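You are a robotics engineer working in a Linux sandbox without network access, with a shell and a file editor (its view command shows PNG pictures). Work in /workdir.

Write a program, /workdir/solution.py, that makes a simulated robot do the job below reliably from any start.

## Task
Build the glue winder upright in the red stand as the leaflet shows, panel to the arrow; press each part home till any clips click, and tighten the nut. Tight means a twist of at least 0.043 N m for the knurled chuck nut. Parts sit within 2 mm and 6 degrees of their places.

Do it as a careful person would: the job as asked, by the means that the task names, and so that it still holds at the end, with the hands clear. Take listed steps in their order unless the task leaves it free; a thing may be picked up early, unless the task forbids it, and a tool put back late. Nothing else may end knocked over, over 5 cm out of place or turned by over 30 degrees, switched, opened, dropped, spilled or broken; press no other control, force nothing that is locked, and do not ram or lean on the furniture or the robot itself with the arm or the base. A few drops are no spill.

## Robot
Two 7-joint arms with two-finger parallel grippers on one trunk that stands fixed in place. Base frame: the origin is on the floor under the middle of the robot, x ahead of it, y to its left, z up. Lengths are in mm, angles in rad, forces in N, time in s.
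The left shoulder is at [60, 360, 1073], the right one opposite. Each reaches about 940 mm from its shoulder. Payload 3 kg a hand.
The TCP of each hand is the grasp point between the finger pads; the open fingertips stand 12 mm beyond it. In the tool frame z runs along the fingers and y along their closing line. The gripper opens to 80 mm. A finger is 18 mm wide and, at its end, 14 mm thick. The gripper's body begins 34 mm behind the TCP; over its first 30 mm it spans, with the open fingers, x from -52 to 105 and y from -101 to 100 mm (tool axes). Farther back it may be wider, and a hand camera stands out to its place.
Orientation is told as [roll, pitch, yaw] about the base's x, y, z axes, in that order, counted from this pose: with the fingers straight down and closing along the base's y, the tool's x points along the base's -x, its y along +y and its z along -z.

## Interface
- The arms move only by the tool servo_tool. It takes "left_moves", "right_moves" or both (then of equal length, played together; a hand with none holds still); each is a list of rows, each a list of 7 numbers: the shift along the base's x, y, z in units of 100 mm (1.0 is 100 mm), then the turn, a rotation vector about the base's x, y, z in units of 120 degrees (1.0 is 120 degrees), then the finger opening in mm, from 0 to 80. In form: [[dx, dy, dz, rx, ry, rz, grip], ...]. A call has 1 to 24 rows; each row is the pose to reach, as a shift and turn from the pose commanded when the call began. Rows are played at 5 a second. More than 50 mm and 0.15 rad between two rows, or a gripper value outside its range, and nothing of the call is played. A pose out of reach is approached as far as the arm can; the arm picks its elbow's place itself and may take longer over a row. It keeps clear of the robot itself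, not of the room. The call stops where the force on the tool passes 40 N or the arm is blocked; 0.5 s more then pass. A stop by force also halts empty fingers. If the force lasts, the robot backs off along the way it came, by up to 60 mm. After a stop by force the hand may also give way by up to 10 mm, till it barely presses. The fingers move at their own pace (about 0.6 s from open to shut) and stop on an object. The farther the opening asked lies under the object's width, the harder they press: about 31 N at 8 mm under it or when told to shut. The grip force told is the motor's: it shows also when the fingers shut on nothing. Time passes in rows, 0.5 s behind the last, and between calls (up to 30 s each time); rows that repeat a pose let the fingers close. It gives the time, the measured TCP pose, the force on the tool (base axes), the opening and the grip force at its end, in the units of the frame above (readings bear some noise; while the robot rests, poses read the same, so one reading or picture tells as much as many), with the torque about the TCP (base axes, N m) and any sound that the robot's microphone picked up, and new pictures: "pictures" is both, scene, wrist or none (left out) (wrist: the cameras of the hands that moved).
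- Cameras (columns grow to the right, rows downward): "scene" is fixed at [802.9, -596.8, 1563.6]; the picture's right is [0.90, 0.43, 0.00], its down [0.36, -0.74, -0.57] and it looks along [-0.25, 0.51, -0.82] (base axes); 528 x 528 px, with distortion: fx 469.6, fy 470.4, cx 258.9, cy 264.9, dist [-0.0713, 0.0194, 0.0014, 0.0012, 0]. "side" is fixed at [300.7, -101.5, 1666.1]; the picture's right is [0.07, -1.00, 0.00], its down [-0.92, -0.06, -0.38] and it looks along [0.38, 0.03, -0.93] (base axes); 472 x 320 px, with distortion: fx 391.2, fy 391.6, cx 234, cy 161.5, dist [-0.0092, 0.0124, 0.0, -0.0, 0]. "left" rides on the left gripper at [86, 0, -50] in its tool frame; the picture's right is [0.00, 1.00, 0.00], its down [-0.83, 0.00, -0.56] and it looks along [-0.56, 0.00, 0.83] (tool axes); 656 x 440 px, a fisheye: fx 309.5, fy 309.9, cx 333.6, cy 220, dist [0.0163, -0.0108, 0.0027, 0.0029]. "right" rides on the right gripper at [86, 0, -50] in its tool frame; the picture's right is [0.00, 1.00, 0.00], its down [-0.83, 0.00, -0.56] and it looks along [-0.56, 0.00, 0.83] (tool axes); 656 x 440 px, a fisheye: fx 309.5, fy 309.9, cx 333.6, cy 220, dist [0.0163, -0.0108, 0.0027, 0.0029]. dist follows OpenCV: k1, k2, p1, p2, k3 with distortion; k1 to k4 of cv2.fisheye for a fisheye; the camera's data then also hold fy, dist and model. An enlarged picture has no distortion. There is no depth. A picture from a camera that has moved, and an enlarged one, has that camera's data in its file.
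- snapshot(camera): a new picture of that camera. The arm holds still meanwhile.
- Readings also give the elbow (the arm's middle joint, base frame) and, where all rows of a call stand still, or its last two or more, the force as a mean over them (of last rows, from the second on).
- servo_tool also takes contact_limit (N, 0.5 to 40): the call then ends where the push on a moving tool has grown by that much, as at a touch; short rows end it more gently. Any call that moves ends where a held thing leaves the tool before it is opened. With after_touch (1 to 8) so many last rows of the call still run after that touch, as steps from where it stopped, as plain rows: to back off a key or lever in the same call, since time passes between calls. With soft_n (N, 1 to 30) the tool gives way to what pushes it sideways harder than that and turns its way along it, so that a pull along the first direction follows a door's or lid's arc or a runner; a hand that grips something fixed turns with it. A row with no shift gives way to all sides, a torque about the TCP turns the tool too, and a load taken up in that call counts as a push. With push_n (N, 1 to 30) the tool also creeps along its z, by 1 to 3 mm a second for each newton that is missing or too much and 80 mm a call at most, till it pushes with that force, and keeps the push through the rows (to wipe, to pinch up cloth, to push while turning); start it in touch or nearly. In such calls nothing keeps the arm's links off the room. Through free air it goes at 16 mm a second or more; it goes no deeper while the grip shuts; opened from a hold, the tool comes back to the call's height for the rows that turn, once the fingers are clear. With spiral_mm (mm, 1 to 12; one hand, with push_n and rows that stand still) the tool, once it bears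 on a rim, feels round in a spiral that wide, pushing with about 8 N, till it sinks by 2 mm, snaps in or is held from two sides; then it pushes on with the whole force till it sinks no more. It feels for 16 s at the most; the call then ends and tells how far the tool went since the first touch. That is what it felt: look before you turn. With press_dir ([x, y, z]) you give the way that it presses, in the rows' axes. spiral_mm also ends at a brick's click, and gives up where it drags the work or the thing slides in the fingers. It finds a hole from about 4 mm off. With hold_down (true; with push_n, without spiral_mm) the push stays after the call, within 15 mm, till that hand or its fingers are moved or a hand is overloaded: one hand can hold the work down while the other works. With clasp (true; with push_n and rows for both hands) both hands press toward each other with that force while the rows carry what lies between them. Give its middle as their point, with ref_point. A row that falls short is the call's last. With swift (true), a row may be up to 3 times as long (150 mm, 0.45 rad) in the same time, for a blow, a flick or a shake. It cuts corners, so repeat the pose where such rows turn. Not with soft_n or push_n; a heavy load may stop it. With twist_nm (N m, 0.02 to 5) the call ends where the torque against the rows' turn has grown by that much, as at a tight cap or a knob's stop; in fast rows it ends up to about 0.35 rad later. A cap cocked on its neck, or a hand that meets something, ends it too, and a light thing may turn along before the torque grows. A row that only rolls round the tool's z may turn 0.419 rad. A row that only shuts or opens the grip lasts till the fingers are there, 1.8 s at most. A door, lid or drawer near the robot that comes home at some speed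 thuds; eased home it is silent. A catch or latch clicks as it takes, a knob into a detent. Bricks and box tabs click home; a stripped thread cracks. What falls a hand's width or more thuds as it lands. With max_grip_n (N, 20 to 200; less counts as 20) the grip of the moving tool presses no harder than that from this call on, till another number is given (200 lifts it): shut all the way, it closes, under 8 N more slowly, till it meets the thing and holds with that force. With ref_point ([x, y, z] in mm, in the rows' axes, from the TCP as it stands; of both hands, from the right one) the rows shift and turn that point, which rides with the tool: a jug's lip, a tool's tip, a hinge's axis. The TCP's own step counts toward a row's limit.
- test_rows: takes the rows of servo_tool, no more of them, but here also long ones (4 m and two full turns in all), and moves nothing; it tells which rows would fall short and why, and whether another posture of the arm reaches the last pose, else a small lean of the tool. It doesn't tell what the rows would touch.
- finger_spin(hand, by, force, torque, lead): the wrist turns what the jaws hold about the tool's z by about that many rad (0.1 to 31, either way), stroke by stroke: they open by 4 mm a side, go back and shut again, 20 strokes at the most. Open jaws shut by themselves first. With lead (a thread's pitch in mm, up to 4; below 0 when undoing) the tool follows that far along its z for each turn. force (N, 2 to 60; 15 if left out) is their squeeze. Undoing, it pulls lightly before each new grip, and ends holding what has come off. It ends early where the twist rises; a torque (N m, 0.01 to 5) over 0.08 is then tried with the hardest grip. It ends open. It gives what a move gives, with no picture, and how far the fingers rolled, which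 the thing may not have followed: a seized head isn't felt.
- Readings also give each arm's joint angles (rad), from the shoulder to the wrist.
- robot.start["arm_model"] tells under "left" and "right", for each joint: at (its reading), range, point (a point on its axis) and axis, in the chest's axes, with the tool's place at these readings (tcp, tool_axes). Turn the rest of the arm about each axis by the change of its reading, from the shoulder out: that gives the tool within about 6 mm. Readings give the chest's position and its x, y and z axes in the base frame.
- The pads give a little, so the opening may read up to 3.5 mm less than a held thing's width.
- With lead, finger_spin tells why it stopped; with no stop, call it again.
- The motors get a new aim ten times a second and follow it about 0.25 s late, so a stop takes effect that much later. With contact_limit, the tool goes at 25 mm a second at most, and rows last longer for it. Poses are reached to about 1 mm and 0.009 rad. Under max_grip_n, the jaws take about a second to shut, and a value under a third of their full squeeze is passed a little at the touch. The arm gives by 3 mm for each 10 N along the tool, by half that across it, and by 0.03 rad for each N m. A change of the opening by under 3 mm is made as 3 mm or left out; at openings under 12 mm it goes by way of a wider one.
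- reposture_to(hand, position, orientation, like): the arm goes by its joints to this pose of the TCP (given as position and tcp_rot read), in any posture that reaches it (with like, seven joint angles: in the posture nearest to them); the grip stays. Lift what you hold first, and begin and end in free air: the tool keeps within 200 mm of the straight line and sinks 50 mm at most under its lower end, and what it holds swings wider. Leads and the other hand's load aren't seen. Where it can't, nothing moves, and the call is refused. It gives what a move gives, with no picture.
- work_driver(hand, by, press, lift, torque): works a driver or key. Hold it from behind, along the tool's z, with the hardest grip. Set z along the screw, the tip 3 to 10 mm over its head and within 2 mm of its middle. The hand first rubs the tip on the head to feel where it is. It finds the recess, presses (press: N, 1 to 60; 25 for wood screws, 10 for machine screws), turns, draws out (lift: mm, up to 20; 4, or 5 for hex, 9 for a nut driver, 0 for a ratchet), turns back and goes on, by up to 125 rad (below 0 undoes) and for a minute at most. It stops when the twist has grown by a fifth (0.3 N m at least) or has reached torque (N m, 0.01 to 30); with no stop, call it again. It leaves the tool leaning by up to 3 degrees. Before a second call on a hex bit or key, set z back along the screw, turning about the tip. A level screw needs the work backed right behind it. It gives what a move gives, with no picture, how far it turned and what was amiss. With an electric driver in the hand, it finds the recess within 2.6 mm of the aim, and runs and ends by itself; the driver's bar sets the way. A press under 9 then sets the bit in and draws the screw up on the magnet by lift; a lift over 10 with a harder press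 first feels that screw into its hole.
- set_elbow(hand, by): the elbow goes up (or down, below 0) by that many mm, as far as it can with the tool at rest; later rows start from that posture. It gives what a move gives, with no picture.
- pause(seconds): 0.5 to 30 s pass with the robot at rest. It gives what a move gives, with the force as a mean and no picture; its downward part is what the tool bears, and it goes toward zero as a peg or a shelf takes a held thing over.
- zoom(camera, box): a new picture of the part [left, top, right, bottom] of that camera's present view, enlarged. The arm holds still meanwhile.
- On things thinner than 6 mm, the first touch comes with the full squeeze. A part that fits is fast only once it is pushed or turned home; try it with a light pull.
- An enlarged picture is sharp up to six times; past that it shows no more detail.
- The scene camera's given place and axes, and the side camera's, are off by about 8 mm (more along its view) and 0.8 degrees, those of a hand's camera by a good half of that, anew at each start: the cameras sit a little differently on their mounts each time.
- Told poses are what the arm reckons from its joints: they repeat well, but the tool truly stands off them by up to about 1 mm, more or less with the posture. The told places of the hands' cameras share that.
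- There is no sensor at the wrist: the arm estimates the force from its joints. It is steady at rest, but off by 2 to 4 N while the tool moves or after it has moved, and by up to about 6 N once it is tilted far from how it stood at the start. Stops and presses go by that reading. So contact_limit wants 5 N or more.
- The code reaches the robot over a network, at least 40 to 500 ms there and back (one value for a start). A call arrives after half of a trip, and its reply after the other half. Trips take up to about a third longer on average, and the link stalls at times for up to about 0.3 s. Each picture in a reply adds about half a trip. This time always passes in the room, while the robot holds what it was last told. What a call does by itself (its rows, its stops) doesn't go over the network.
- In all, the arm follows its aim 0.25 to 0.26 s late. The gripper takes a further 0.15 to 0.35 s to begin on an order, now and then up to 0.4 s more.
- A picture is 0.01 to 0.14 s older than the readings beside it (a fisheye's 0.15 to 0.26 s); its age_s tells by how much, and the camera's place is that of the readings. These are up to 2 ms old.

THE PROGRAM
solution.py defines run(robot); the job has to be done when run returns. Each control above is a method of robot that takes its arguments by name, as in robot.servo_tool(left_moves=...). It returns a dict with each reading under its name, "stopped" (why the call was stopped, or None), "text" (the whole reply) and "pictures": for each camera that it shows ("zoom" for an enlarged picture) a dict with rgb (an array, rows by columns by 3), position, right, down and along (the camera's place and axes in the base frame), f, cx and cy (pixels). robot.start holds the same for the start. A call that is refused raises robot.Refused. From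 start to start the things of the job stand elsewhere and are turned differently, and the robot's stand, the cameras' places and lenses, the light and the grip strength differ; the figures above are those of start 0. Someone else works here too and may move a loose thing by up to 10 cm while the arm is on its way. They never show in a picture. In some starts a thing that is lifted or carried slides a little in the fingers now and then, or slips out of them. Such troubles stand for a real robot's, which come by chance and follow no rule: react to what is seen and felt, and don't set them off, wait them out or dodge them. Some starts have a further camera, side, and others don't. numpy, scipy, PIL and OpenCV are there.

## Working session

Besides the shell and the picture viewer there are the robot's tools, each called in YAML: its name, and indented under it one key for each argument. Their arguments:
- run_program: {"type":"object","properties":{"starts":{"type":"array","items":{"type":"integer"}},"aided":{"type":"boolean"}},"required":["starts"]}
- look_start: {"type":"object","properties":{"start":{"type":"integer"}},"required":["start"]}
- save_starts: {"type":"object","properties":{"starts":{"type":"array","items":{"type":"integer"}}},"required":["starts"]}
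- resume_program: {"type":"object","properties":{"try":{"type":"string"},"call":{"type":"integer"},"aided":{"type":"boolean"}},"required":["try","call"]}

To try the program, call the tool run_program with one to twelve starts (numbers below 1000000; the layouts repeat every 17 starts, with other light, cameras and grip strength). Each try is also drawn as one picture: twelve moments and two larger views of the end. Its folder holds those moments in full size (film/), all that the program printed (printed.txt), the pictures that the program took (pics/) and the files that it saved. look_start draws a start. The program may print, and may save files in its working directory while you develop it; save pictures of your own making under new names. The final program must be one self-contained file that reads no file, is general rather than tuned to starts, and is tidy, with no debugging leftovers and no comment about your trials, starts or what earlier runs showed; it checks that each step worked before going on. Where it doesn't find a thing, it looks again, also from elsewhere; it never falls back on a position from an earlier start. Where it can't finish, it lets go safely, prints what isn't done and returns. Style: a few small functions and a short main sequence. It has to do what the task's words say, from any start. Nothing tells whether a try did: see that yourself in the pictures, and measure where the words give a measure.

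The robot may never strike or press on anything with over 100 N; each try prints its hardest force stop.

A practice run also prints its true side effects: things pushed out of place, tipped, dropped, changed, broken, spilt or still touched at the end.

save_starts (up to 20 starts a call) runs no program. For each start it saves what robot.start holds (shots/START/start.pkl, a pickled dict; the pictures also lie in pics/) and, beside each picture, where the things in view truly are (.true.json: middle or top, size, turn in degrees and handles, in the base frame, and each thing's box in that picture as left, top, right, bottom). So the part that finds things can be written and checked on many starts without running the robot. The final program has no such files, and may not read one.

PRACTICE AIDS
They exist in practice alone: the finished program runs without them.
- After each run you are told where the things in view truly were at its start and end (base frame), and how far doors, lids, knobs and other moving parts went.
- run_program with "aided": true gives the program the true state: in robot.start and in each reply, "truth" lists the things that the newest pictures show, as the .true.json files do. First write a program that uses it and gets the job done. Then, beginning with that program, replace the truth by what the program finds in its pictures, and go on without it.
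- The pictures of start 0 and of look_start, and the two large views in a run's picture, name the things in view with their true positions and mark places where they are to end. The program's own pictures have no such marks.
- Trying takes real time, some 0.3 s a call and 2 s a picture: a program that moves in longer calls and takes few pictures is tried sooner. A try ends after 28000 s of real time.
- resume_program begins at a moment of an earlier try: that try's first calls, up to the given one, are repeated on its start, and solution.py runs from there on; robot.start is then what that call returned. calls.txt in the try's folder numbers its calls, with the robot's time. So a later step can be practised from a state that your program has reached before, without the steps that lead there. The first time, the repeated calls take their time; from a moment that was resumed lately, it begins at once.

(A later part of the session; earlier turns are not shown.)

```bash
cd /workdir; cat src/d_vision.py src/d_wsearch.py
```

```text
# ---------------------------------------------------------------- seeing

SLANTS = 8


def colour_maps(rgb):
    """For each colour, how well each pixel agrees with it, from 0 to 1."""
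    hue, saturation, brightness = cv2.split(cv2.cvtColor(np.clip(rgb / 255, 0, 1), cv2.COLOR_RGB2HSV))
    channels = ((hue + 30) % 360 - 30, 8), (saturation, 0.12), (brightness, 0.08)
    return [np.prod([np.clip(1 + np.minimum(values - low, high - values) / soft, 0, 1)
                     for (values, soft), (low, high) in zip(channels, ranges)], axis=0) for ranges in COLOURS.values()]


def edge_maps(image):
    """For each slant, how clearly an edge of that slant passes by each pixel, from 0 to 1."""
    right, down = cv2.Sobel(image, -1, 1, 0) / 8, cv2.Sobel(image, -1, 0, 1) / 8
    slants = np.arange(SLANTS, dtype=np.float32) * np.pi / SLANTS
    slopes = np.array([np.linalg.norm(right * np.cos(a) + down * np.sin(a), axis=2) for a in slants])
    edges = np.maximum(slopes - 1.5 * np.roll(slopes, SLANTS // 2, axis=0) - 0.004, 0) / (slopes + 0.03)
    return [cv2.GaussianBlur(each, (0, 0), 0.8) for each in edges]


class View:
    """An enlarged picture, the camera's pose on what carries it, and the things that may stand in its way."""

    def __init__(self, picture, carrier, mount, screens=()):
        self.focal, self.centre = picture["f"], np.array([picture["cx"], picture["cy"]])
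        self.carrier, self.mount, self.screens = carrier, Thing(None, mount), list(screens)
        self.image = cv2.GaussianBlur(np.log(picture["rgb"].astype(np.float32) + 25), (0, 0), 1.0)
        self.maps = {}

    @property
    def camera(self):
        return self.carrier @ self.mount.pose

    @property
    def eye(self):
        return self.camera[:3, 3]

    def pixels(self, points):
        local = apply(inverse(self.camera), points)
        return local[..., :2] / np.maximum(local[..., 2:], 1) * self.focal + self.centre

    def point_at(self, pixel, height):
        ray = self.camera[:3, :3] @ np.r_[(pixel - self.centre) / self.focal, 1]
        return self.eye + ray * (height - self.eye[2]) / min(ray[2], -0.05)

    def scale(self, point):
        """Pixels per mm at this point."""
        return self.focal / max((point - self.eye) @ self.camera[:3, 2], 1)

    def shows(self, points, thing=None):
        """Which of these points (of the thing) lie in the picture with nothing in their way."""
        pixels = self.pixels(points)
        shown = np.all((pixels > 4) & (pixels < np.array(self.image.shape[1::-1]) - 5), axis=1)
        for screen in self.screens:
            if thing is None or screen.shape is not thing.shape:
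                shown[shown] = ~screen.hides(self.eye, points[shown])
        return shown

    def edges(self, thing):
        """The numbers of the thing's edge points that show, and how much each counts."""
        chosen, weights = thing.shape.edges_from(apply(inverse(thing.pose), self.eye))
        shown = self.shows(apply(thing.pose, thing.shape.points[chosen]), thing)
        return chosen[shown], weights[shown]

    def trace(self, thing, chosen):
        """These edge points in the room and in the picture, and the way across each edge in the picture."""
        points = apply(thing.pose, thing.shape.points[chosen])
        pixels = self.pixels(points)
        along = self.pixels(points + 0.01 * thing.shape.tangents[chosen] @ thing.pose[:3, :3].T) - pixels
        return points, pixels, unit(along[:, ::-1] * (1, -1))

    def nearest_edges(self, pixels, across, width):
        """How many pixels across from each place the picture has its best edge, and how sure that is (0 to 1)."""
        steps = np.arange(-int(3 * width) - 3, int(3 * width) + 4)
        lines = pixels[:, None] + steps[None, :, None] * across[:, None]
        beside = across[:, None, ::-1] * (2, -2)
        profile = sum(cv2.remap(self.image, (lines + k * beside).astype(np.float32), None, cv2.INTER_LINEAR,
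                                borderMode=cv2.BORDER_REPLICATE) for k in (-1, 0, 1)) / 3
        slope = np.linalg.norm(profile[:, 2:] - profile[:, :-2], axis=2)
        before, here, after = slope[:, :-2], slope[:, 1:-1], slope[:, 2:]
        offsets = steps[2:-2] + np.clip((before - after) / np.minimum(2 * (before - 2 * here + after), -1e-9), -0.5, 0.5)
        peaks = (here >= before) & (here > after) & (here > 0.02)
        sure = peaks * here / (here + 0.08) * np.exp(-(offsets / width) ** 2 / 2)
        return offsets[np.arange(len(pixels)), sure.argmax(axis=1)], sure.max(axis=1)

    def evidence(self, grain):
        """The edge and colour maps of the picture, shrunk by about this many pixels to one, and the exact factor."""
        shrink = min(1.0, 1.5 ** -np.round(np.log(grain) / np.log(1.5)))
        if shrink not in self.maps:
            small = cv2.resize(self.image, None, fx=shrink, fy=shrink, interpolation=cv2.INTER_AREA)
            self.maps[shrink] = (np.array(edge_maps(small) + colour_maps(np.exp(small) - 25)) * 255).astype(np.uint8)
        return self.maps[shrink], shrink

    def colour_dots(self, thing, chosen):
        """The pixels, maps and weights of those of these dots that show; each colour counts about the same."""
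        points = apply(thing.pose, thing.shape.dots[chosen])
        shown = self.shows(points, thing)
        colours = thing.shape.dot_colours[chosen][shown]
        weights = 1 / (np.bincount(colours, minlength=1)[colours] + 3)
        return self.pixels(points[shown]), SLANTS + colours, weights / max(weights.sum(), 1e-9)

    def colour_share(self, thing):
        """How well the picture has the thing's colours where they belong, from 0 to 1."""
        pixels, layers, weights = self.colour_dots(thing, thing.shape.dots_from(apply(inverse(thing.pose), self.eye)))
        if not len(pixels):
            return 0.0
        rgb = np.exp(self.image[tuple(np.round(pixels[:, ::-1]).astype(int).T)]) - 25
        return np.array(colour_maps(rgb[None]))[layers - SLANTS, 0, np.arange(len(rgb))] @ weights

    def match(self, thing, reach, grain=0.35):
        """How well the thing fits the picture at best when shifted by up to reach (mm), and that shift in pixels."""
        chosen, counts, dots = thing.shape.sketch_from(apply(inverse(thing.pose), self.eye))
        points, pixels, across = self.trace(thing, chosen)
        shown = self.shows(points, thing)
        if shown.sum() < 6:
            return 0.0, np.zeros(2)
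        slants = np.round(np.arctan2(across[:, 1], across[:, 0]) / np.pi * SLANTS).astype(int) % SLANTS
        dot_pixels, dot_layers, dot_weights = self.colour_dots(thing, dots)
        scale = self.scale(thing.middle)
        maps, shrink = self.evidence(grain * scale)
        span = int(reach * scale * shrink) + 1
        cells = np.round((np.r_[pixels[shown], dot_pixels] + 0.5) * shrink - 0.5).astype(int)[:, ::-1]
        low, high = cells.min(axis=0) - span, cells.max(axis=0) + span + 1
        piece = np.pad(maps[:, max(low[0], 0):high[0], max(low[1], 0):high[1]],
                       [(0, 0), *np.maximum(np.c_[-low, high - maps.shape[1:]], 0)])
        windows = np.lib.stride_tricks.sliding_window_view(piece, (2 * span + 1, 2 * span + 1), axis=(1, 2))
        windows = windows[(np.r_[slants[shown], dot_layers], *(cells - low - span).T)]
        edges = np.einsum("n,nij->ij", (counts[shown] / counts[shown].sum()).astype(np.float32), windows[:shown.sum()])
        colours = np.einsum("n,nij->ij", dot_weights.astype(np.float32), windows[shown.sum():])
        scores = edges / 255 * (0.3 + 0.7 * colours / 255) * np.sqrt(counts[shown].sum() / counts.sum())
        best = np.unravel_index(scores.argmax(), scores.shape)
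        return scores[best], (np.array(best[::-1]) - span) / shrink


def slack(frame, shifts, degrees):
    """How far a pose may be off, along and about the axes of a frame."""
    return frame, np.r_[np.broadcast_to(shifts, 3), np.radians(np.broadcast_to(degrees, 3))]


def levers(frame, points, ways):
    """How far points move along these ways for each shift and turn of the frame."""
    return np.c_[ways @ frame[:3, :3], np.cross(points - frame[:3, 3], ways) @ frame[:3, :3]]


def fit(sights, loose, reaches=(), widths=(0.5, 0.4, 0.3, 0.2, 0.15, 0.1, 0.1)):
    """Moves the loose things and camera mounts till the edges of each (view, thing) lie on those of the picture.

    First each thing is matched as a whole within the reaches, then edge by edge within the widths.
    Gives for each sight the share of its edges that was found, or nan where it hardly shows."""
    columns = {item: slice(6 * i, 6 * i + 6) for i, item in enumerate(loose)}
    stiffness = np.concatenate([spread for _, spread in loose.values()]) ** -2.0
    moved = np.zeros(len(stiffness))
    for round_, width in enumerate((*reaches, *widths), -len(reaches)):
        if round_ in (-len(reaches), 0, 4):
            edges = [view.edges(thing) for view, thing in sights]
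        normal, pull, shares = np.diag(stiffness), -stiffness * moved, np.full(len(sights), np.nan)
        for i, ((view, thing), (chosen, weights)) in enumerate(zip(sights, edges)):
            if len(chosen) < 6:
                continue
            points, pixels, across = view.trace(thing, chosen)
            scale = view.scale(points.mean(axis=0))
            if round_ < 0:
                score, offset = view.match(thing, width, max(min(width / 8, 0.35), width / 25))
                reach, offsets, sure = 1.5 * scale, across @ offset, np.full(len(chosen), score ** 2)
            else:
                reach = max(width * scale, 0.7)
                offsets, sure = view.nearest_edges(pixels, across, reach)
            ways = np.c_[across, -np.sum(across * (pixels - view.centre), axis=1) / view.focal] @ view.camera[:3, :3].T
            slopes = np.zeros((len(chosen), len(moved)))
            if thing in loose:
                slopes[:, columns[thing]] = levers(loose[thing][0], points, ways)
            if view.mount in loose:
                slopes[:, columns[view.mount]] = -levers(view.carrier @ loose[view.mount][0], points, ways)
            weighted = slopes.T * sure * weights * (scale / (2 * reach)) ** 2
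            normal, pull = normal + weighted @ slopes, pull + weighted @ offsets / scale
            shares[i] = sure @ weights / weights.sum()
        step = np.linalg.solve(normal, pull)
        moved += step
        for item, (frame, _) in loose.items():
            item.pose = frame @ nudge(step[columns[item]]) @ inverse(frame) @ item.pose
    return shares


def lock_on(sights, loose, reach):
    """A fit from that far off. It is made twice, as it may first catch on the edges next to the right ones."""
    fit(sights, loose, (reach, 2.5), (0.5, 0.4, 0.3))
    return fit(sights, loose, (1.2,), (0.25, 0.2, 0.15, 0.1, 0.1))


# ---------------------------------------------------------------- finding things

def resting(shape, rest, yaw, at):
    """The shape with its weight over the point and its lowest spot at that height."""
    dots = apply(turn(Z, yaw) @ rest, shape.dots)
    return Thing(shape, shift(*(at - np.r_[dots[:, :2].mean(axis=0), dots[:, 2].min()])) @ turn(Z, yaw) @ rest)


def turned(thing, degrees):
    """The thing, turned about the vertical through its middle."""
    return Thing(thing.shape, pose(thing.middle) @ turn(Z, degrees) @ pose(-thing.middle) @ thing.pose)


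def likely_places(view, size, colour, height):
    """Points at this height where the picture has the colour and edges that run in more than one direction."""
    scale = view.scale(view.point_at(np.array(view.image.shape[1::-1]) / 2, height))
    maps, shrink = view.evidence(0.7 * scale)
    blurred = np.array([cv2.GaussianBlur(np.float32(each) / 255, (0, 0), size * scale * shrink)
                        for each in (*maps[:SLANTS], maps[SLANTS + list(COLOURS).index(colour)])])
    heat = np.minimum(blurred[:SLANTS // 2], blurred[SLANTS // 2:SLANTS]).mean(axis=0) * np.minimum(blurred[-1] * 8, 1)
    peaks = np.argwhere((heat == cv2.dilate(heat, np.ones((9, 9)))) & (heat > 0.006))
    places = np.reshape([view.point_at((peak[::-1] + 0.5) / shrink, height)
                         for peak in peaks[np.argsort(-heat[tuple(peaks.T)])]], (-1, 3))
    return places[view.shows(places)]


def best_match(view, things, reach, grain):
    """That of the things which fits the view best when shifted level by up to reach, so shifted, with its score."""
    (score, offset), thing = max(((view.match(thing, reach, grain), thing) for thing in things), key=lambda pair: pair[0][0])
    place = view.point_at(view.pixels(thing.middle) + offset, thing.middle[2])
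    return score, Thing(thing.shape, pose(place - thing.middle) @ thing.pose)


def confirm(thing, views, play=(3, 3, 8), lean=6):
    """Fits the thing to all views that show it, the first one first, and tells how well it shows in them."""
    def loose():
        return {thing: slack(pose(thing.middle), play, (lean, lean, 6))}

    fit([(views[0], thing)], loose(), widths=(1.2, 0.8, 0.6, 0.4))
    views = [view for view in views if view.shows(thing.dots[::5], thing).mean() > 0.6]
    if not views:
        return 0.0
    cameras = {view.mount: slack(view.mount.pose, 0.5, 0.05) for view in views}
    shares = fit([(view, thing) for view in views], {**loose(), **cameras}, (np.max(play), 2))
    for mount, (was, _) in cameras.items():
        mount.pose = was
    return np.mean(np.nan_to_num(shares) * [view.colour_share(thing) for view in views]) * (1 if len(views) > 1 else 0.8)


def search(views, shape, colour, stances, height, allowed=lambda point: True, effort=1, mark=None):
    """The likeliest poses of the shape in these views, for some (rest, yaw), each with its score and the best first.

    The mark is the height up to which it catches the eye, if not all of it does."""
    things, matches, found = [resting(shape, rest, yaw, height * Z) for rest, yaw in stances], [], []
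    striking = shape.dots if mark is None else shape.dots[shape.dots[:, 2] < mark]
    spots = [apply(thing.pose, striking.mean(axis=0)) for thing in things]
    size = np.linalg.norm(apply(things[-1].pose, striking)[:, :2].std(axis=0))
    for view in views:
        places = filter(allowed, likely_places(view, np.clip(size / 2, 3, 9), colour, height))
        for place in itertools.islice(places, effort * max(3, 20 // len(stances))):
            there = [Thing(shape, pose(view.point_at(view.pixels(place), spot[2]) - spot) @ thing.pose)
                     for spot, thing in zip(spots, things)]
            matches.append((*best_match(view, there, 4 + size, max(size / 20, 0.6)), view))
    for score, thing, view in sorted(matches, key=lambda match: -match[0])[:6 * effort]:
        if score > 0.15 and not any(good > 0.45 and np.linalg.norm(thing.middle - other.middle) < 12 for good, other in found):
            found.append((confirm(thing, [view] + [other for other in views if other is not view]), thing))
    return sorted(found, key=lambda pair: -pair[0])
```

```bash
cd /workdir; cat src/e_arm.py src/f_room.py
```

```text
# ---------------------------------------------------------------- the arms

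DOWNWARD = pose(rot=np.diag([-1.0, 1.0, -1.0]))
SPARE_AT_LEAST, SPARE_AT_EASE = np.full(7, 0.08), np.array([0.5, 0.2, 1.2, 0.17, 1.0, 0.55, 0.2])  # rad, off the joints' ends


def swing_and_roll(tool):
    """A tool's orientation as a roll about the vertical, then a swing (a rotation vector) away from straight down."""
    swing = unit(np.cross(-Z, tool[:3, 2])) * np.arccos(np.clip(-tool[2, 2], -1, 1))
    return np.r_[swing, heading(Rotation.from_rotvec(-swing).apply(-tool[:3, 0]))]


def path(start, goal, rises=(0, 0), whole_turns=0, speed=45.0):
    """Poses a row apart, eased at both ends: up by the first rise, straight across and down by the second."""
    first, last = np.r_[start[:3, 3], swing_and_roll(start)], np.r_[goal[:3, 3], swing_and_roll(goal)]
    last[6] = first[6] + (last[6] - first[6] + 180) % 360 - 180 + 360 * whole_turns
    corners = np.array([first, first, last, last])
    corners[1:3, 2] += rises
    legs = np.diff(corners, axis=0)
    turns = np.hypot(np.linalg.norm(legs[:, 3:6], axis=1), np.radians(legs[:, 6]))
    times = np.r_[0, np.cumsum(np.maximum(np.linalg.norm(legs[:, :3], axis=1) / speed, turns / 0.125) + 1e-6)]
    count = int(np.ceil(times[-1] + (1.0 if times[-1] > 0.4 else 0)))
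    steps = np.minimum(np.minimum(np.arange(count) + 1, count - np.arange(count)) / 2, 1)
    rows = np.array([np.interp(np.cumsum(steps) / steps.sum() * times[-1], times, column) for column in corners.T]).T
    return [nudge(row[:6]) @ turn(Z, row[6]) @ DOWNWARD for row in rows]


class Chain:
    """The joints of one arm."""

    def __init__(self, start, side):
        model, chest = start["arm_model"][side], pose(start["chest position"], np.transpose(start["chest axes"]))
        self.zero, (low, high) = np.array(model["at"]), np.transpose(model["range"])
        self.low, self.high = low + (0.04, 0.04, 0.04, 0.5, 0.04, 0.04, 0.04), high - 0.04
        self.points, self.axes = apply(chest, model["point"]), unit(model["axis"]) @ chest[:3, :3].T
        self.tool = chest @ pose(model["tcp"], np.transpose(model["tool_axes"]))

    def forward(self, joints):
        """The tool's pose, and a point and the axis of each joint."""
        link, points, axes = np.eye(4), [], []
        turns = Rotation.from_rotvec(self.axes * (joints - self.zero)[:, None]).as_matrix()
        for point, axis, rot in zip(self.points, self.axes, turns):
            points.append(apply(link, point))
            axes.append(link[:3, :3] @ axis)
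            link = link @ pose(point - rot @ point, rot)
        return link @ self.tool, np.array(points), np.array(axes)

    def solve(self, goal, joints, spare=0.0, tries=14):
        """Joint angles near these that reach the goal with that much to spare, or None."""
        low, high = self.low + spare, self.high - spare
        for _ in range(tries):
            tool, points, axes = self.forward(joints)
            error = np.r_[(goal[:3, 3] - tool[:3, 3]) / 300, rotvec(tool, goal)]
            if np.abs(error).max() < 0.004:
                return joints
            slopes = np.r_[np.cross(axes, tool[:3, 3] - points).T / 300, axes.T]
            ease = np.clip(np.minimum(joints - low, high - joints) / 0.5, 0.2, 1) ** 2
            upward = np.eye(7)[2] * np.clip(-0.1 * joints[2], -0.03, 0.03) * (np.abs(error).max() > 0.03)
            step = upward + ease * (slopes.T @ np.linalg.solve(slopes * ease @ slopes.T + 1e-3 * np.eye(6), error - slopes @ upward))
            joints = np.clip(joints + step * min(1, 0.5 / np.abs(step).max()), low, high)
        return None

    def reach(self, goal, spare=SPARE_AT_LEAST):
        """Joint angles that reach the goal with the elbow up, or None."""
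        if np.linalg.norm(apply(goal, -207 * Z) - self.points[0]) > 810:
            return None
        facing, middle = np.radians(heading(goal[:3, 3] - self.points[0])), (self.low[6] + self.high[6]) / 2
        roll = (facing + np.radians(swing_and_roll(goal)[3]) - middle + np.pi) % (2 * np.pi) - np.pi + middle
        return self.solve(goal, np.clip([facing, 0.6, 0, 1.9, 0, 0.65, roll], self.low + spare, self.high - spare), spare, 25)

    def balls(self, joints, with_hand=False):
        """Middles and radii of balls that cover the arm from the shoulder to the flange, or to the fingers."""
        tool, points, axes = self.forward(joints)
        shoulder, elbow, wrist = points[[0, 3, 4]]
        ends = [(0, 0, -215), (0, 0, -150), (0, -55, -65), (0, 55, -65), (70, 0, -70), (0, 0, -20)][:6 if with_hand else 2]
        middles = np.array([*np.linspace(shoulder, elbow, 3), *np.linspace(elbow, wrist, 5)[1:4], wrist + 60 * axes[5],
                            wrist - 60 * axes[5], *apply(tool, ends)])
        return middles, np.array([90, 90, 90, 75, 75, 80, 62, 62, 62, 58, 58, 58, 50, 55][:len(middles)])


class Arm:
    """One arm with its gripper and its hand camera."""

    def __init__(self, robot, side):
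        self.robot, self.side, self.chain = robot, side, Chain(robot.start, side)
        self.lens = robot.start["pictures"][side]
        self.read(robot.start)
        self.aim, self.grip, self.load, self.grasp = self.tool, 80.0, None, None
        axes = np.transpose([self.lens[key] for key in ("right", "down", "along")])
        self.mount = inverse(self.tool) @ pose(self.lens["position"], Rotation.from_matrix(axes).as_matrix())
        self.home = self.high_up(pose(self.chain.points[0] * (2, 1.06, 1)) @ DOWNWARD)

    def read(self, reply):
        at, rot, self.width, force, joints = (reply[f"{self.side}_{key}"] for key in (
            "position", "tcp_rot", "gripper_width", "contact_force", "joint angles"))
        self.tool = pose(at, Rotation.from_euler("xyz", rot).as_matrix()) @ DOWNWARD
        self.force, self.joints, self.reply = np.array(force), np.array(joints), reply

    def play(self, poses, grip=None, rest=0, **options):
        """Aims at the poses, one a row, and rests for some rows. Gives the reason if it was stopped."""
        self.grip = self.grip if grip is None else float(np.clip(grip, 0, 80))
        poses = [*poses, *poses[-1:] * rest]
        while poses:
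            count = len(poses) if len(poses) <= 22 else 18
            rows = [[*((p - self.aim)[:3, 3] / 100).tolist(), *(rotvec(self.aim, p) / np.radians(120)).tolist(), self.grip]
                    for p in poses[:count]]
            self.read(self.robot.servo_tool(**{f"{self.side}_moves": rows}, **options))
            if self.reply["stopped"]:
                self.aim = self.tool
                return self.reply["stopped"]
            self.aim, poses = poses[count - 1], poses[count:]
        return None

    def go(self, poses, grip=None, rest=0, **options):
        """As play, where nothing should stop the arm."""
        if self.play(poses, grip, rest, **options):
            raise Trouble(f"the {self.side} arm was {self.reply['stopped']}")

    def set_grip(self, opening, rest=1, **options):
        self.go([self.aim], opening, rest, **options)

    def aim_for(self, tool):
        """The aim that brings the tool to this pose, given how far it stands off its aim now."""
        return tool @ inverse(self.tool) @ self.aim

    def home_in(self, tool):
        """Goes slowly down to the pose, or till it touches. A small roll makes the arm finish even its shortest step."""
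        aim = shift(z=2) @ tool
        for _ in range(4):
            touched = self.play([*path(self.aim, aim @ turn(Z, 1.2), speed=4), aim], rest=1, contact_limit=8)
            off = (self.tool - tool)[:3, 3]
            note('    home_in',off,self.force,touched and 'TOUCH')
            if touched or np.all(np.abs(off) < (0.7, 0.7, 0.35)):
                break
            aim = pose(self.aim[:3, 3] - off * (0.5, 0.5, 1), tool[:3, :3])
        if distance(self.tool, tool) > 3:
            raise Trouble(f"something is in the way of the {self.side} hand")

    def refold(self, tool, joints):
        """Goes by the joints to a pose in free air, in about this posture."""
        rot = Rotation.from_matrix((tool @ inverse(DOWNWARD))[:3, :3]).as_euler("xyz")
        self.read(self.robot.reposture_to(hand=self.side, position=tool[:3, 3].tolist(), orientation=rot.tolist(), like=joints.tolist()))
        self.aim = tool if distance(tool, self.tool) < 3 else self.tool

    def high_up(self, tool):
        """The pose with the same orientation and bearing in which the wrist stands high over the table."""
        shoulder = self.chain.points[0]
        wrist = shoulder + 400 * unit((apply(tool, -207 * Z) - shoulder) * (1, 1, 0)) + 230 * Z
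        return pose(wrist + 207 * tool[:3, 2], tool[:3, :3])

    def effort(self, tool):
        """A cost that is low for poses near the shoulder with the camera on the robot's side."""
        out = tool[:3, 3] - self.chain.points[0]
        return np.linalg.norm(out) / 500 + 0.2 * tool[:3, 0] @ unit(out)

    def held(self):
        """The part in the fingers, at its place in the room."""
        return Thing(self.load.shape, self.tool @ self.load.pose)

    def fingers(self):
        return [Thing(FINGER, self.tool @ turn(Z, side) @ shift(y=self.width / 2)) for side in (0, 180)]

    def zoom(self, point, radius):
        """An enlarged picture of a ball round a point."""
        x, y, z = apply(inverse(self.tool @ self.mount), point)
        slant, lens = np.arctan2(np.hypot(x, y), z), self.lens
        slant *= 1 + sum(k * slant ** (2 * i + 2) for i, k in enumerate(lens["dist"]))
        middle = np.array([lens["cx"], lens["cy"]]) + lens["f"] * slant * unit([x, y])
        size = np.array(lens["rgb"].shape[1::-1])
        half = np.clip(lens["f"] * np.arctan(radius / np.linalg.norm([x, y, z])), 30, size.min() / 2 - 1)
        middle = np.clip(middle, half, size - half - 1)
        box = np.round(np.r_[middle - half, middle + half]).astype(int).tolist()
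        return self.robot.zoom(camera=self.side, box=box)["pictures"]["zoom"]


# ---------------------------------------------------------------- moving about

TABLE_HEIGHT = 740.0  # a first guess, till the stand is found


def finger_boxes(narrowest, widest):
    """Boxes round the fingers between two openings, in the tool's axes."""
    boxes = np.array([[(-8.7, 0, -5), (8.7, 14.2, 10.3)], [(-6, 0, 10), (6, 14.2, 12.4)], [(-10.5, 8, -36), (10.5, 27, -5)]])
    boxes += np.array([[0, narrowest / 2, 0], [0, widest / 2, 0]])
    return np.r_[boxes, np.sort(boxes * (1, -1, 1), axis=1)]


def hand_boxes(opening, load=None):
    """Boxes round the fingers, the hand and what it holds, in the tool's axes."""
    held = [] if load is None else [[(each.min(axis=0), each.max(axis=0)) for each in np.array_split(
        load.dots[np.argsort(load.shape.dots[:, 2])], 4)]]
    return np.concatenate([finger_boxes(0, opening), HAND, *held])


def gap(boxes, tool, points):
    """The least gap between boxes on the tool and these points."""
    local = apply(inverse(tool), points[np.abs(points - tool[:3, 3]).max(axis=1) < 190])
    return np.maximum(boxes[:, :1] - local, local - boxes[:, 1:]).max(axis=2).min(initial=100)


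def lowest(boxes, tool):
    return tool[2, 3] + np.minimum(boxes[:, 0] * tool[2, :3], boxes[:, 1] * tool[2, :3]).sum(axis=1).min()


class Room:
    """The two arms and what is known of their surroundings."""

    def __init__(self, robot):
        self.arms = [Arm(robot, side) for side in ("left", "right")]
        self.things, self.built, self.misses, self.table = {}, ["stand"], {}, TABLE_HEIGHT

    def other(self, arm):
        return self.arms[arm is self.arms[0]]

    def nearest_arm(self, point):
        return min(self.arms, key=lambda arm: np.linalg.norm(arm.chain.points[0] - point))

    def loose(self):
        return [name for name in self.things if name in PARTS and name not in self.built]

    def lose(self, name):
        """Notes that a part isn't where it was thought to be."""
        self.misses.setdefault(name, []).append(self.things.pop(name).middle)

    def screens(self):
        return [thing for name, thing in self.things.items() if name not in (*POSTS, "bolts")]

    def dots(self, without=()):
        return np.concatenate([np.zeros((0, 3))] + [t.dots for name, t in self.things.items() if name not in without])

    def floor(self, points, margin=0.0):
        """The height of the table or the board under each point, the boards taken wider by the margin."""
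        boards = [np.abs(apply(inverse(self.things[name].pose), points)[..., :2]) < BOARD.high[:2] + margin for name in POSTS]
        return self.table + BOARD.high[2] * np.any(np.all(boards, axis=-1), axis=0)

    def on_table(self, point):
        x, y, _ = apply(inverse(self.things["stand"].pose), point)
        return -315 < x < 400 and -240 < y < 220

    def has_place_for(self, part, thing):
        """Whether a part may be there: on the table, not in another thing and not where it was looked for in vain."""
        others = cKDTree(self.dots(without=POSTS))
        return (self.on_table(thing.middle) and -12 < thing.dots[:, 2].min() - self.table < 25
                and np.mean(others.query(thing.dots)[0] < 2) < 0.15
                and all(np.linalg.norm(thing.middle - miss) > 6 for miss in self.misses.get(part.name, ())))

    def links_leeway(self, arm, joints, dots):
        """How much more room than needed the arm's links have from the table and the things."""
        middles, radii = arm.chain.balls(joints)
        low = middles[:, 2] - radii < dots[:, 2].max(initial=self.table) + 15
        gaps = np.linalg.norm(middles[low, None] - dots[::3], axis=2) - radii[low, None]
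        return min(np.min(middles[:, 2] - radii) - self.table - 15, gaps.min(initial=100) - 10)

    def arms_leeway(self, arm, joints):
        """How much more room than needed the arm has from the other one."""
        other = self.other(arm)
        (mine, my_radii), (theirs, their_radii) = arm.chain.balls(joints, True), other.chain.balls(other.joints, True)
        return np.min(np.linalg.norm(mine[:, None] - theirs, axis=2) - my_radii[:, None] - their_radii) - 20

    def follow(self, arm, joints, poses, dots):
        """The joint angles at the end of these poses, or None if the arm can't go through them."""
        def leeway():
            return np.array([self.links_leeway(arm, joints, dots), self.arms_leeway(arm, joints)])

        wanted = np.minimum(leeway() - 3, -6)
        for tool in poses:
            joints = arm.chain.solve(tool, joints)
            if joints is None or np.any(leeway() < wanted):
                return None
        return joints

    def route(self, arm, start, joints, goal, opening):
        """The lowest clear way to the goal and the joint angles there, or None."""
        def room_at(tool):
            return min(gap(boxes, tool, dots), lowest(boxes, tool) - self.table - 4)

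        boxes, dots, climb = hand_boxes(opening, arm.load), self.dots(), (goal - start)[2, 3]
        wanted = min(12, room_at(start) - 0.5, room_at(goal) - 0.5)
        roll = (swing_and_roll(goal)[3] - swing_and_roll(start)[3] + 180) % 360 - 180
        ways = [(0, 0), (25, 25), *[np.maximum((climb, -climb), 0) + more for more in (0, 30, 70, 120, 180)],
                *itertools.product((0, 50, 110), repeat=2)]
        for whole_turns in (0, -int(np.sign(roll))):
            clear = (path(start, goal, rises, whole_turns) for rises in ways
                     if all(room_at(tool) >= wanted for tool in path(start, goal, rises, whole_turns, speed=12)))
            for poses in itertools.islice(clear, 3):
                end = self.follow(arm, joints, poses, dots)
                if end is not None:
                    return poses, end
        return None

    def try_move(self, arm, goal, grip=None, rest=7):
        """Moves the arm to the goal if there is a clear way, and tells whether there was one."""
        if distance(arm.aim, goal) < 3 and angle(arm.aim, goal) < 1 and grip in (None, arm.grip):
            return True
        way = self.route(arm, arm.aim, arm.joints, goal, max(arm.width, arm.grip if grip is None else grip))
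        if way:
            arm.go(way[0], grip, rest)
        return bool(way)

    def refold_for(self, arm, goal):
        """Lifts the hand high and there folds the arm as the goal needs it. Tells whether that could be done."""
        postures = (arm.chain.reach(goal, spare) for spare in (SPARE_AT_EASE, SPARE_AT_LEAST))
        ways = (self.route(arm, goal, joints, arm.high_up(goal), arm.width) for joints in postures if joints is not None)
        way = next(filter(None, ways), None)
        if not way:
            return False
        if not self.try_move(arm, arm.high_up(arm.aim), rest=0):
            self.park(self.other(arm), refold=False)
            arm.go(path(arm.aim, arm.high_up(arm.aim), (60, 0), speed=20))
        note('  refold',arm.side,arm.joints,way[1])
        arm.refold(arm.high_up(goal), way[1])
        return True

    def move(self, arm, goal, grip=None, rest=7):
        """Moves the arm to the goal, if need be with the other arm out of the way and in another posture."""
        if self.try_move(arm, goal, grip, rest):
            return
        self.park(self.other(arm))
        if not (self.try_move(arm, goal, grip, rest) or self.refold_for(arm, goal) and self.try_move(arm, goal, grip, rest)):
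            raise Trouble(f"the {arm.side} arm finds no clear way")

    def park(self, arm, refold=True):
        if not self.try_move(arm, arm.home, rest=0) and refold:
            self.refold_for(arm, arm.home)

    def hands(self):
        return [thing for arm in self.arms for thing in (*arm.fingers(), Thing(PALM, arm.tool))]

    def look(self, arm, point, radius, screens=()):
        return View(arm.zoom(point, radius), arm.tool, arm.mount, [*self.hands(), *screens])

    def go_to_see(self, arm, point, stations):
        """Brings the arm's camera to the first (azimuth, elevation, distance) from the point that it can reach."""
        boxes, dots = hand_boxes(80), self.dots()
        for azimuth, elevation, away in stations:
            tool = pose(point) @ turn(Z, azimuth) @ turn(Y, -max(35 - elevation, 0)) @ DOWNWARD
            tool[:3, 3] += apply(turn(Z, azimuth) @ turn(Y, elevation), -away * X) - tool[:3, :3] @ arm.mount[:3, 3]
            if gap(boxes, tool, dots) > 20 and lowest(boxes, tool) > self.table + 30:
                joints = arm.chain.reach(tool)
                if joints is not None and self.arms_leeway(arm, joints) > 0 and self.try_move(arm, tool, 80):
                    return True
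        return False
```

```bash
cd /workdir; cat src/h_survey.py src/i_plan.py
```

```text
# ---------------------------------------------------------------- getting to know the table

def view_from_above(room, arm, point, radius, away=330):
    """A picture of a place on the table from the arm's side, or None if the arm can't get there."""
    facing = heading(point - arm.chain.points[0])
    stations = [(facing + aside, elevation, away + more)
                for more in (0, 90, 220) for elevation in (62, 52, 72, 40) for aside in (0, 30, -30)]
    return room.look(arm, point, radius) if room.go_to_see(arm, point, stations) else None


def find_stand(room):
    """Finds the stand in wide views of the table and checks it from nearer. Gives the wide views."""
    for ahead, aside in ((600, 170), (520, 330), (720, 60)):
        views = [view_from_above(room, arm, np.array([ahead, side * aside, room.table]), 450, away=480)
                 for arm, side in zip(room.arms, (1, -1))]
        views = [view for view in views if view]
        for _, stand in search(views, STAND, "red", [(UPRIGHT, yaw) for yaw in range(0, 90, 10)], room.table)[:3]:
            view = view_from_above(room, room.nearest_arm(stand.middle), stand.middle, 90)
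            if not view:
                continue
            quarters = [best_match(view, [turned(stand, quarter + a) for a in (-6, -3, 0, 3, 6)], 30, 0.8)[1]
                        for quarter in (0, 90, 180, 270)]
            score, stand = max(((confirm(each, [view], lean=0.1), each) for each in quarters), key=lambda pair: pair[0])
            if score > 0.25:
                room.things.update({"stand": stand, "leaflet": Thing(LEAFLET, stand.pose @ shift(y=160)),
                                    "next kit": Thing(NEXT_KIT, stand.pose)})
                return views
    raise Trouble("the red stand is nowhere to be seen")


def calibrate(room, arm):
    """Finds how the camera truly sits on the hand, from pictures of the fingers, and then the stand by that camera."""
    stand, fingers, sights = room.things["stand"], [], []
    facing = heading(stand.middle - arm.chain.points[0])
    for opening, asides in zip((70, 50, 30), ((0, 15, -15), (70, 55, 40, 25, 10), (-70, -55, -40, -25, -10))):
        if room.go_to_see(arm, stand.middle, [(facing + aside, elevation, away) for away, elevation in (
                (260, 55), (380, 45), (550, 40)) for aside in asides]):
            sights.append((room.look(arm, stand.middle, 65), stand))
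        arm.set_grip(opening, rest=3)
        view = View(arm.zoom(arm.tool[:3, 3], opening / 2 + 32), np.eye(4), arm.mount, [Thing(PALM, np.eye(4))])
        fingers += [(view, Thing(FINGER, inverse(arm.tool) @ finger.pose)) for finger in arm.fingers()]
    mount = Thing(None, arm.mount)
    for view, _ in fingers + sights:
        view.mount = mount
    if np.nanmean(fit(fingers, {mount: slack(mount.pose, 4, 0.6)}, (7, 3, 1.5))) < 0.3:
        raise Trouble(f"the {arm.side} camera doesn't show its fingers where they should be")
    arm.mount = mount.pose
    fit(sights, {stand: slack(stand.pose, 20, (0.1, 0.1, 3))}, (25, 4, 2))


def find_fixtures(room, overviews, views):
    """Finds the leaflet and the two boards, each near its place round the stand."""
    stand = room.things["stand"].pose
    room.table = stand[2, 3]
    room.things.update({"bolts": Thing(BOLTS, stand), "next kit": Thing(NEXT_KIT, stand)})
    for name, shape, at in (("leaflet", LEAFLET, (-10, 195)), ("left board", BOARD, (-150, -15)), ("right board", BOARD, (155, -25))):
        guesses = [Thing(shape, stand @ shift(*at) @ turn(Z, yaw)) for yaw in np.arange(-15, 15.1, 1.5)]
        found = [best_match(view, guesses, 90, 2.5)[1] for view in overviews]
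        scores = [np.nanmean(np.r_[0, fit([(view, thing) for view in overviews + views], {thing: slack(
            thing.pose, (10, 10, 0.1), (0.01, 0.01, 2))}, widths=(6, 5, 4, 3, 2, 1.5, 1))]) for thing in found]
        thing = found[np.argmax(scores)]
        room.things[name] = thing if shape is LEAFLET else Thing(POSTS[name], thing.pose)


def second_look(room, shape, thing):
    """Whether a close view from another side bears out that the thing is there, and has this shape."""
    arm, seen = room.nearest_arm(thing.middle), Thing(shape, thing.pose)
    facing = heading(thing.middle - arm.chain.points[0])
    if not room.go_to_see(arm, thing.middle, [(facing + aside, elevation, away) for away, elevation in (
            (230, 55), (330, 50), (450, 45)) for aside in (40, -40, 20, -20, 0)]):
        return False
    view = room.look(arm, thing.middle, shape.radius + 25, room.screens())
    _, seen = best_match(view, [turned(seen, yaw) for yaw in (0, -5, 5)], 12, 0.5)
    score = confirm(seen, [view], play=(3, 3, 1))
    thing.pose = seen.pose
    return score > 0.27


def identify(room, parts, views, tumbled=False):
    """Notes those of the parts that the views show, the surest first and no two in one place."""
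    def sought(part):
        return ROD_IN_HOLDER if part.name == "rod" and not tumbled else part.shape

    for effort in (1, 3):
        for view in views:
            view.screens += [thing for thing in room.screens() if thing not in view.screens]
        found = [(score, part, Thing(part.shape, thing.pose)) for part in parts if part.name not in room.things
                 for score, thing in search(views, sought(part), part.colour, part.stances(tumbled), room.table + 4,
                                            room.on_table, effort, part.mark)]
        for score, part, thing in sorted(found, key=lambda each: -each[0]):
            if score > 0.26 / effort ** 0.4 and part.name not in room.things and room.has_place_for(part, thing):
                if score > 0.45 or second_look(room, sought(part), thing):
                    room.things[part.name] = thing


def scan(room, places, away=330):
    """Views of these places (in the stand's axes), each by the arm nearest to it."""
    points, views = apply(room.things["stand"].pose, places), []
    for arm in room.arms:
        mine = [point for point in points if room.nearest_arm(point) is arm]
        if mine:
            room.park(room.other(arm))
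        views += [view_from_above(room, arm, point, 0.41 * away, away) for point in mine]
    return [view for view in views if view]


TILES = [(x, y, 0) for i, x in enumerate((-240, -80, 80, 240)) for y in (-150, -10, 130)[::(-1) ** i]]


def survey(room):
    overviews = find_stand(room)
    for arm in sorted(room.arms, key=lambda arm: arm is room.nearest_arm(room.things["stand"].middle)):
        room.park(room.other(arm))
        calibrate(room, arm)
    for view, arm in zip(overviews, room.arms):
        view.mount.pose = arm.mount
    views = scan(room, TILES)
    find_fixtures(room, overviews, views)
    identify(room, PARTS.values(), views)


def find(room, part):
    """Looks for a part that has gone astray: round where it was last, then all over the table, then from farther off."""
    last = apply(inverse(room.things["stand"].pose), room.misses.get(part.name, np.zeros((0, 3)))[-1:]) * (1, 1, 0)
    for places, away in ((np.reshape([(at - 30 * X, at + 30 * X) for at in last], (-1, 3)), 330), (TILES, 300), (TILES, 420)):
        identify(room, [part], scan(room, places, away), tumbled=True)
        if part.name in room.things:
            return
    raise Trouble(f"the {part.name} is nowhere to be seen")


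# ---------------------------------------------------------------- choosing grasps

TILTS = sorted({*range(-165, 181, 15), -50, -40, 40, 50})
EFFORTS = list(itertools.product(((0,), (-8, 8, -16, 16)), (SPARE_AT_EASE, SPARE_AT_LEAST)))  # the hand's leans, the arm's spare
HAND_CORNERS = np.array([corner for box in HAND for corner in itertools.product(*box.T)])


def nearest_rest(at):
    return max((UPRIGHT, UPSIDE_DOWN, ON_FRONT, ON_BACK, ON_SIDE, inverse(ON_SIDE)), key=lambda rest: rest[2, :3] @ at[2, :3])


class Grasp:
    """A way to hold a part: the hand is turned by side about the part's axis and tilted about its closing line."""

    def __init__(self, part, side, tilt, tips):
        self.part, self.side, self.tilt, self.width = part, side, tilt, part.width(side)
        self.reach = tips  #dev
        self.opening, self.stretch = max(self.width + 7, 14), np.arange(max(tips, 0), part.top, 0.1)[:, None] * Z
        self.boxes = finger_boxes(self.width, self.opening)
        self.tips = np.array(list(itertools.product((-8.8, 8.8), np.unique(self.boxes[[0, 3], :, 1]), (-5, 12.4))))
        tool = turn(Z, side) @ turn(Y, tilt) @ DOWNWARD @ shift(x=4 * np.sin(np.radians(tilt)), z=-7.5)
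        self.pose = shift(z=tips - apply(tool, PAD)[:, 2].min()) @ tool
        self.cost = 0.6 * part.tips.index(tips) + 0.2 * (side in part.sides[2:])

    def firm(self, load):
        """Whether the pads cover enough of the part's axis when it has this pose in the tool."""
        x, _, z = np.abs(apply(load, self.stretch) - 4 * Z).T
        return np.sum((x < 7.5) & (z < 8.6) & (0.78 * x + z < 13)) >= min(0.6 * len(x), 40)

    def on(self, room, at, lean, spare):
        """The tool's pose on the part at a pose, that far over the floor, and the part's pose in the tool then; or None.

        With a lean the hand is turned to one side, and the part follows as the fingers close."""
        tool = at @ self.pose
        if abs(tool[2, 1]) > 0.35 or tool[2, 2] > -0.4:
            return None
        middle = pose(apply(tool, 7.5 * Z))
        leaning = middle @ turn(unit(np.cross(tool[:3, 1], Z)), lean) @ inverse(middle)
        tips = apply(leaning @ tool, self.tips)
        tool = shift(z=max(0.0, spare - np.min(tips[:, 2] - room.floor(tips, 1.5)))) @ leaning @ tool
        load = inverse(tool) @ leaning @ at
        load[1, 3] = 0
        return (tool, load) if self.firm(load) else None


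@dataclass(eq=False)
class Move:
    """One grasp that takes a part to a goal, with what it costs and the loose parts that are in its way."""
    arm: Arm
    grasp: Grasp
    tool: np.ndarray
    load: np.ndarray
    cost: float
    blockers: list
    goal: np.ndarray = None
    last: bool = False  # whether the goal is in the build


class Planner:
    """Finds ways to move one part among the other things."""

    def __init__(self, room, part, begun=None):
        self.room, self.part, self.at, self.begun, self.patience = room, part, room.things[part.name].pose, begun, 30000
        self.grasps = [Grasp(part, *each) for each in itertools.product(part.sides or range(0, 360, 30), TILTS, part.tips)]
        self.loose = {name: room.things[name].dots for name in room.loose() if name not in (part.name, "rod")}
        self.build = room.dots(without=set(room.things) - set(room.built))
        self.fixed = room.dots(without=[part.name, *self.loose, *room.built])
        self.everything, self.holds, self.reached, self.spare = room.dots(without=[part.name]), {}, {}, SPARE_AT_EASE

    def judge(self, grasp, tool):
        """What it costs to have the hand there, and the loose parts in its way; None if it can't be there."""
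        self.patience -= 1
        if self.patience < 0:
            raise Trouble(f"no way was found to move the {self.part.name}")
        corners = apply(tool, HAND_CORNERS)
        headroom = np.min(corners[:, 2] - self.room.floor(corners, 15))
        if (headroom < 4 or gap(HAND, tool, self.fixed) < 6 or gap(HAND, tool, self.build) < 5
                or gap(grasp.boxes, tool, self.build) < 0.1 or gap(grasp.boxes, tool, self.fixed) < 0.4):
            return None
        gaps = {name: min(gap(grasp.boxes, tool, dots), gap(HAND, tool, dots) - 2)
                for name, dots in self.loose.items() if np.abs(dots[0] - tool[:3, 3]).max() < 220}
        blockers = [name for name in gaps if gaps[name] < 2]
        tight = min([10, headroom, *[each for each in gaps.values() if each >= 2]])
        return 1.5 * np.arccos(np.clip(-tool[2, 2], -1, 1)) + 3 / tight + 6 * len(blockers), blockers

    def reaches(self, arm, tool, rise):
        """Whether the arm gets there, and that much higher too."""
        key = arm.side, rise, self.spare.sum(), tool.round(1).tobytes()
        if key not in self.reached:
            joints = arm.chain.reach(tool, self.spare)
            self.reached[key] = (joints is not None and self.room.links_leeway(arm, joints, self.everything) > 0
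                                 and arm.chain.solve(shift(z=rise) @ tool, joints, SPARE_AT_LEAST / 2) is not None)
        return self.reached[key]

    def holds_at(self, at, leans):
        """The ways to take hold of the part at a pose, the cheapest first. One that is begun counts as cheaper."""
        key, dots = (at.tobytes(), leans), apply(at, self.part.shape.dots)
        if key not in self.holds:
            spare = 0.7 + min(0.0, np.min(dots[:, 2] - self.room.floor(dots, -2))) if at is self.at else 1.1
            holds = []
            for grasp, lean in itertools.product(self.grasps, leans):
                tool, load = grasp.on(self.room, at, lean, spare) or (None, None)
                verdict = tool is not None and gap(HAND, tool, dots) > 4 and self.judge(grasp, tool)
                for arm in self.room.arms if verdict else ():
                    begun = self.begun is not None and self.begun.arm is arm and angle(self.begun.tool, tool) < 20
                    cost = grasp.cost + verdict[0] + arm.effort(tool) + 5 * abs(tool[2, 1]) - 0.7 * begun
                    holds.append(Move(arm, grasp, tool, load, cost, verdict[1]))
            self.holds[key] = sorted(holds, key=lambda hold: hold.cost)
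        return self.holds[key]

    def moves(self, at, goals, leans=(0,), rise=30):
        """For each hold of the part at a pose, the best way to one of the goals."""
        for hold in self.holds_at(at, leans):
            options = []
            for goal in goals:
                tool = goal @ inverse(hold.load)
                tips = apply(tool, hold.grasp.tips)
                verdict = (tool[2, 2] < -0.4 and np.all(tips[:, 2] > self.room.floor(tips) + 0.3)
                           and self.reaches(hold.arm, hold.tool, 50) and self.judge(hold.grasp, tool))
                if verdict:
                    options.append(replace(hold, goal=goal, cost=hold.cost + verdict[0] + hold.arm.effort(tool),
                                           blockers=hold.blockers + verdict[1]))
            yield from itertools.islice((move for move in sorted(options, key=lambda move: move.cost)
                                         if self.reaches(hold.arm, move.goal @ inverse(hold.load), rise)), 1)

    def best_move(self, at, goals, leans=(0,), rise=30):
        return min(itertools.islice(self.moves(at, goals, leans, rise), 6), key=lambda move: move.cost, default=None)

    def seats(self):
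        """The poses in the build that are right for the part."""
        spins = (0,) if self.part.name == "housing" else (0, 180) if self.part.sides else range(0, 360, 30)
        return [self.room.things[self.part.base].pose @ shift(z=self.part.seat + self.part.drop) @ turn(Z, spin) for spin in spins]

    def free_spots(self, away_from=()):
        """A few level places on the mat and the boards with much room round them, near the robot and off these points."""
        grid = apply(self.room.things["stand"].pose, list(itertools.product(range(-230, 231, 10), range(-170, 101, 10), [0])))
        crowd = np.r_[self.everything[self.everything[:, 2] < self.room.table + 100], np.reshape(away_from, (-1, 3))]
        space, size = cKDTree(crowd[:, :2]).query(grid[:, :2])[0], np.linalg.norm(self.part.shape.high[:2]) + 3
        near = np.min([np.linalg.norm(grid - arm.chain.points[0], axis=1) for arm in self.room.arms], axis=0)
        good = (space > self.part.shape.radius + 8) & (self.room.floor(grid, size) == self.room.floor(grid, -size))
        spots = []
        for spot in grid[good][np.argsort((np.abs(near - 620) / 6 - np.minimum(space, 80))[good])]:
            if len(spots) < 5 and all(np.linalg.norm(spot - other) > 60 for other in spots):
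                spots.append(np.r_[spot[:2], self.room.floor(spot)])
        return spots

    def stopovers(self, rests, away_from=()):
        """Poses at free spots in which the part lies flat, in lists by rest and spot."""
        for rest, spot in itertools.product(rests, self.free_spots(away_from)):
            things = [resting(self.part.shape, rest, yaw, spot) for yaw in range(0, 360, 30)]
            yield [thing.pose for thing in things
                   if np.all(self.room.floor(thing.dots, 3) == spot[2]) and np.all(self.room.floor(thing.dots, -3) == spot[2])]

    def toward_seat(self, at, stops, leans=(0,)):
        """The first move of a way into the build on which the part is put down so many times, or None."""
        if not stops:
            return self.best_move(at, self.seats(), leans, self.build[:, 2].max() - self.seats()[0][2, 3] + 15)
        lying = (ON_FRONT, ON_SIDE) if at[2, 2] < -0.7 else () if at[2, 2] > 0.7 else (nearest_rest(at),)
        for goals in self.stopovers((UPRIGHT, *lying)):
            moves = [move for move in (self.best_move(at, [goal], leans) for goal in goals) if move]
            for move in sorted(moves, key=lambda move: move.cost):
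                if self.toward_seat(move.goal, stops - 1):
                    return move
        return None

    def next_move(self):
        """The next move toward the seat, by the way with the fewest stops."""
        for stops, leans, self.spare in [(stops, leans, spare) for counts in ((0, 1), (2,)) for leans, spare in EFFORTS
                                         for stops in counts]:
            move = self.toward_seat(self.at, stops, leans)
            if move:
                return replace(move, last=not stops)
        raise Trouble(f"there is no way to bring the {self.part.name} to its place")

    def move_aside(self, away_from):
        """A move that takes the part to a free spot off these points, upright if that can be."""
        for leans, self.spare in EFFORTS:
            for goals in self.stopovers((UPRIGHT, nearest_rest(self.at)), away_from):
                move = self.best_move(self.at, goals, leans)
                if move:
                    return move
        raise Trouble(f"there is no way to put the {self.part.name} aside")
```

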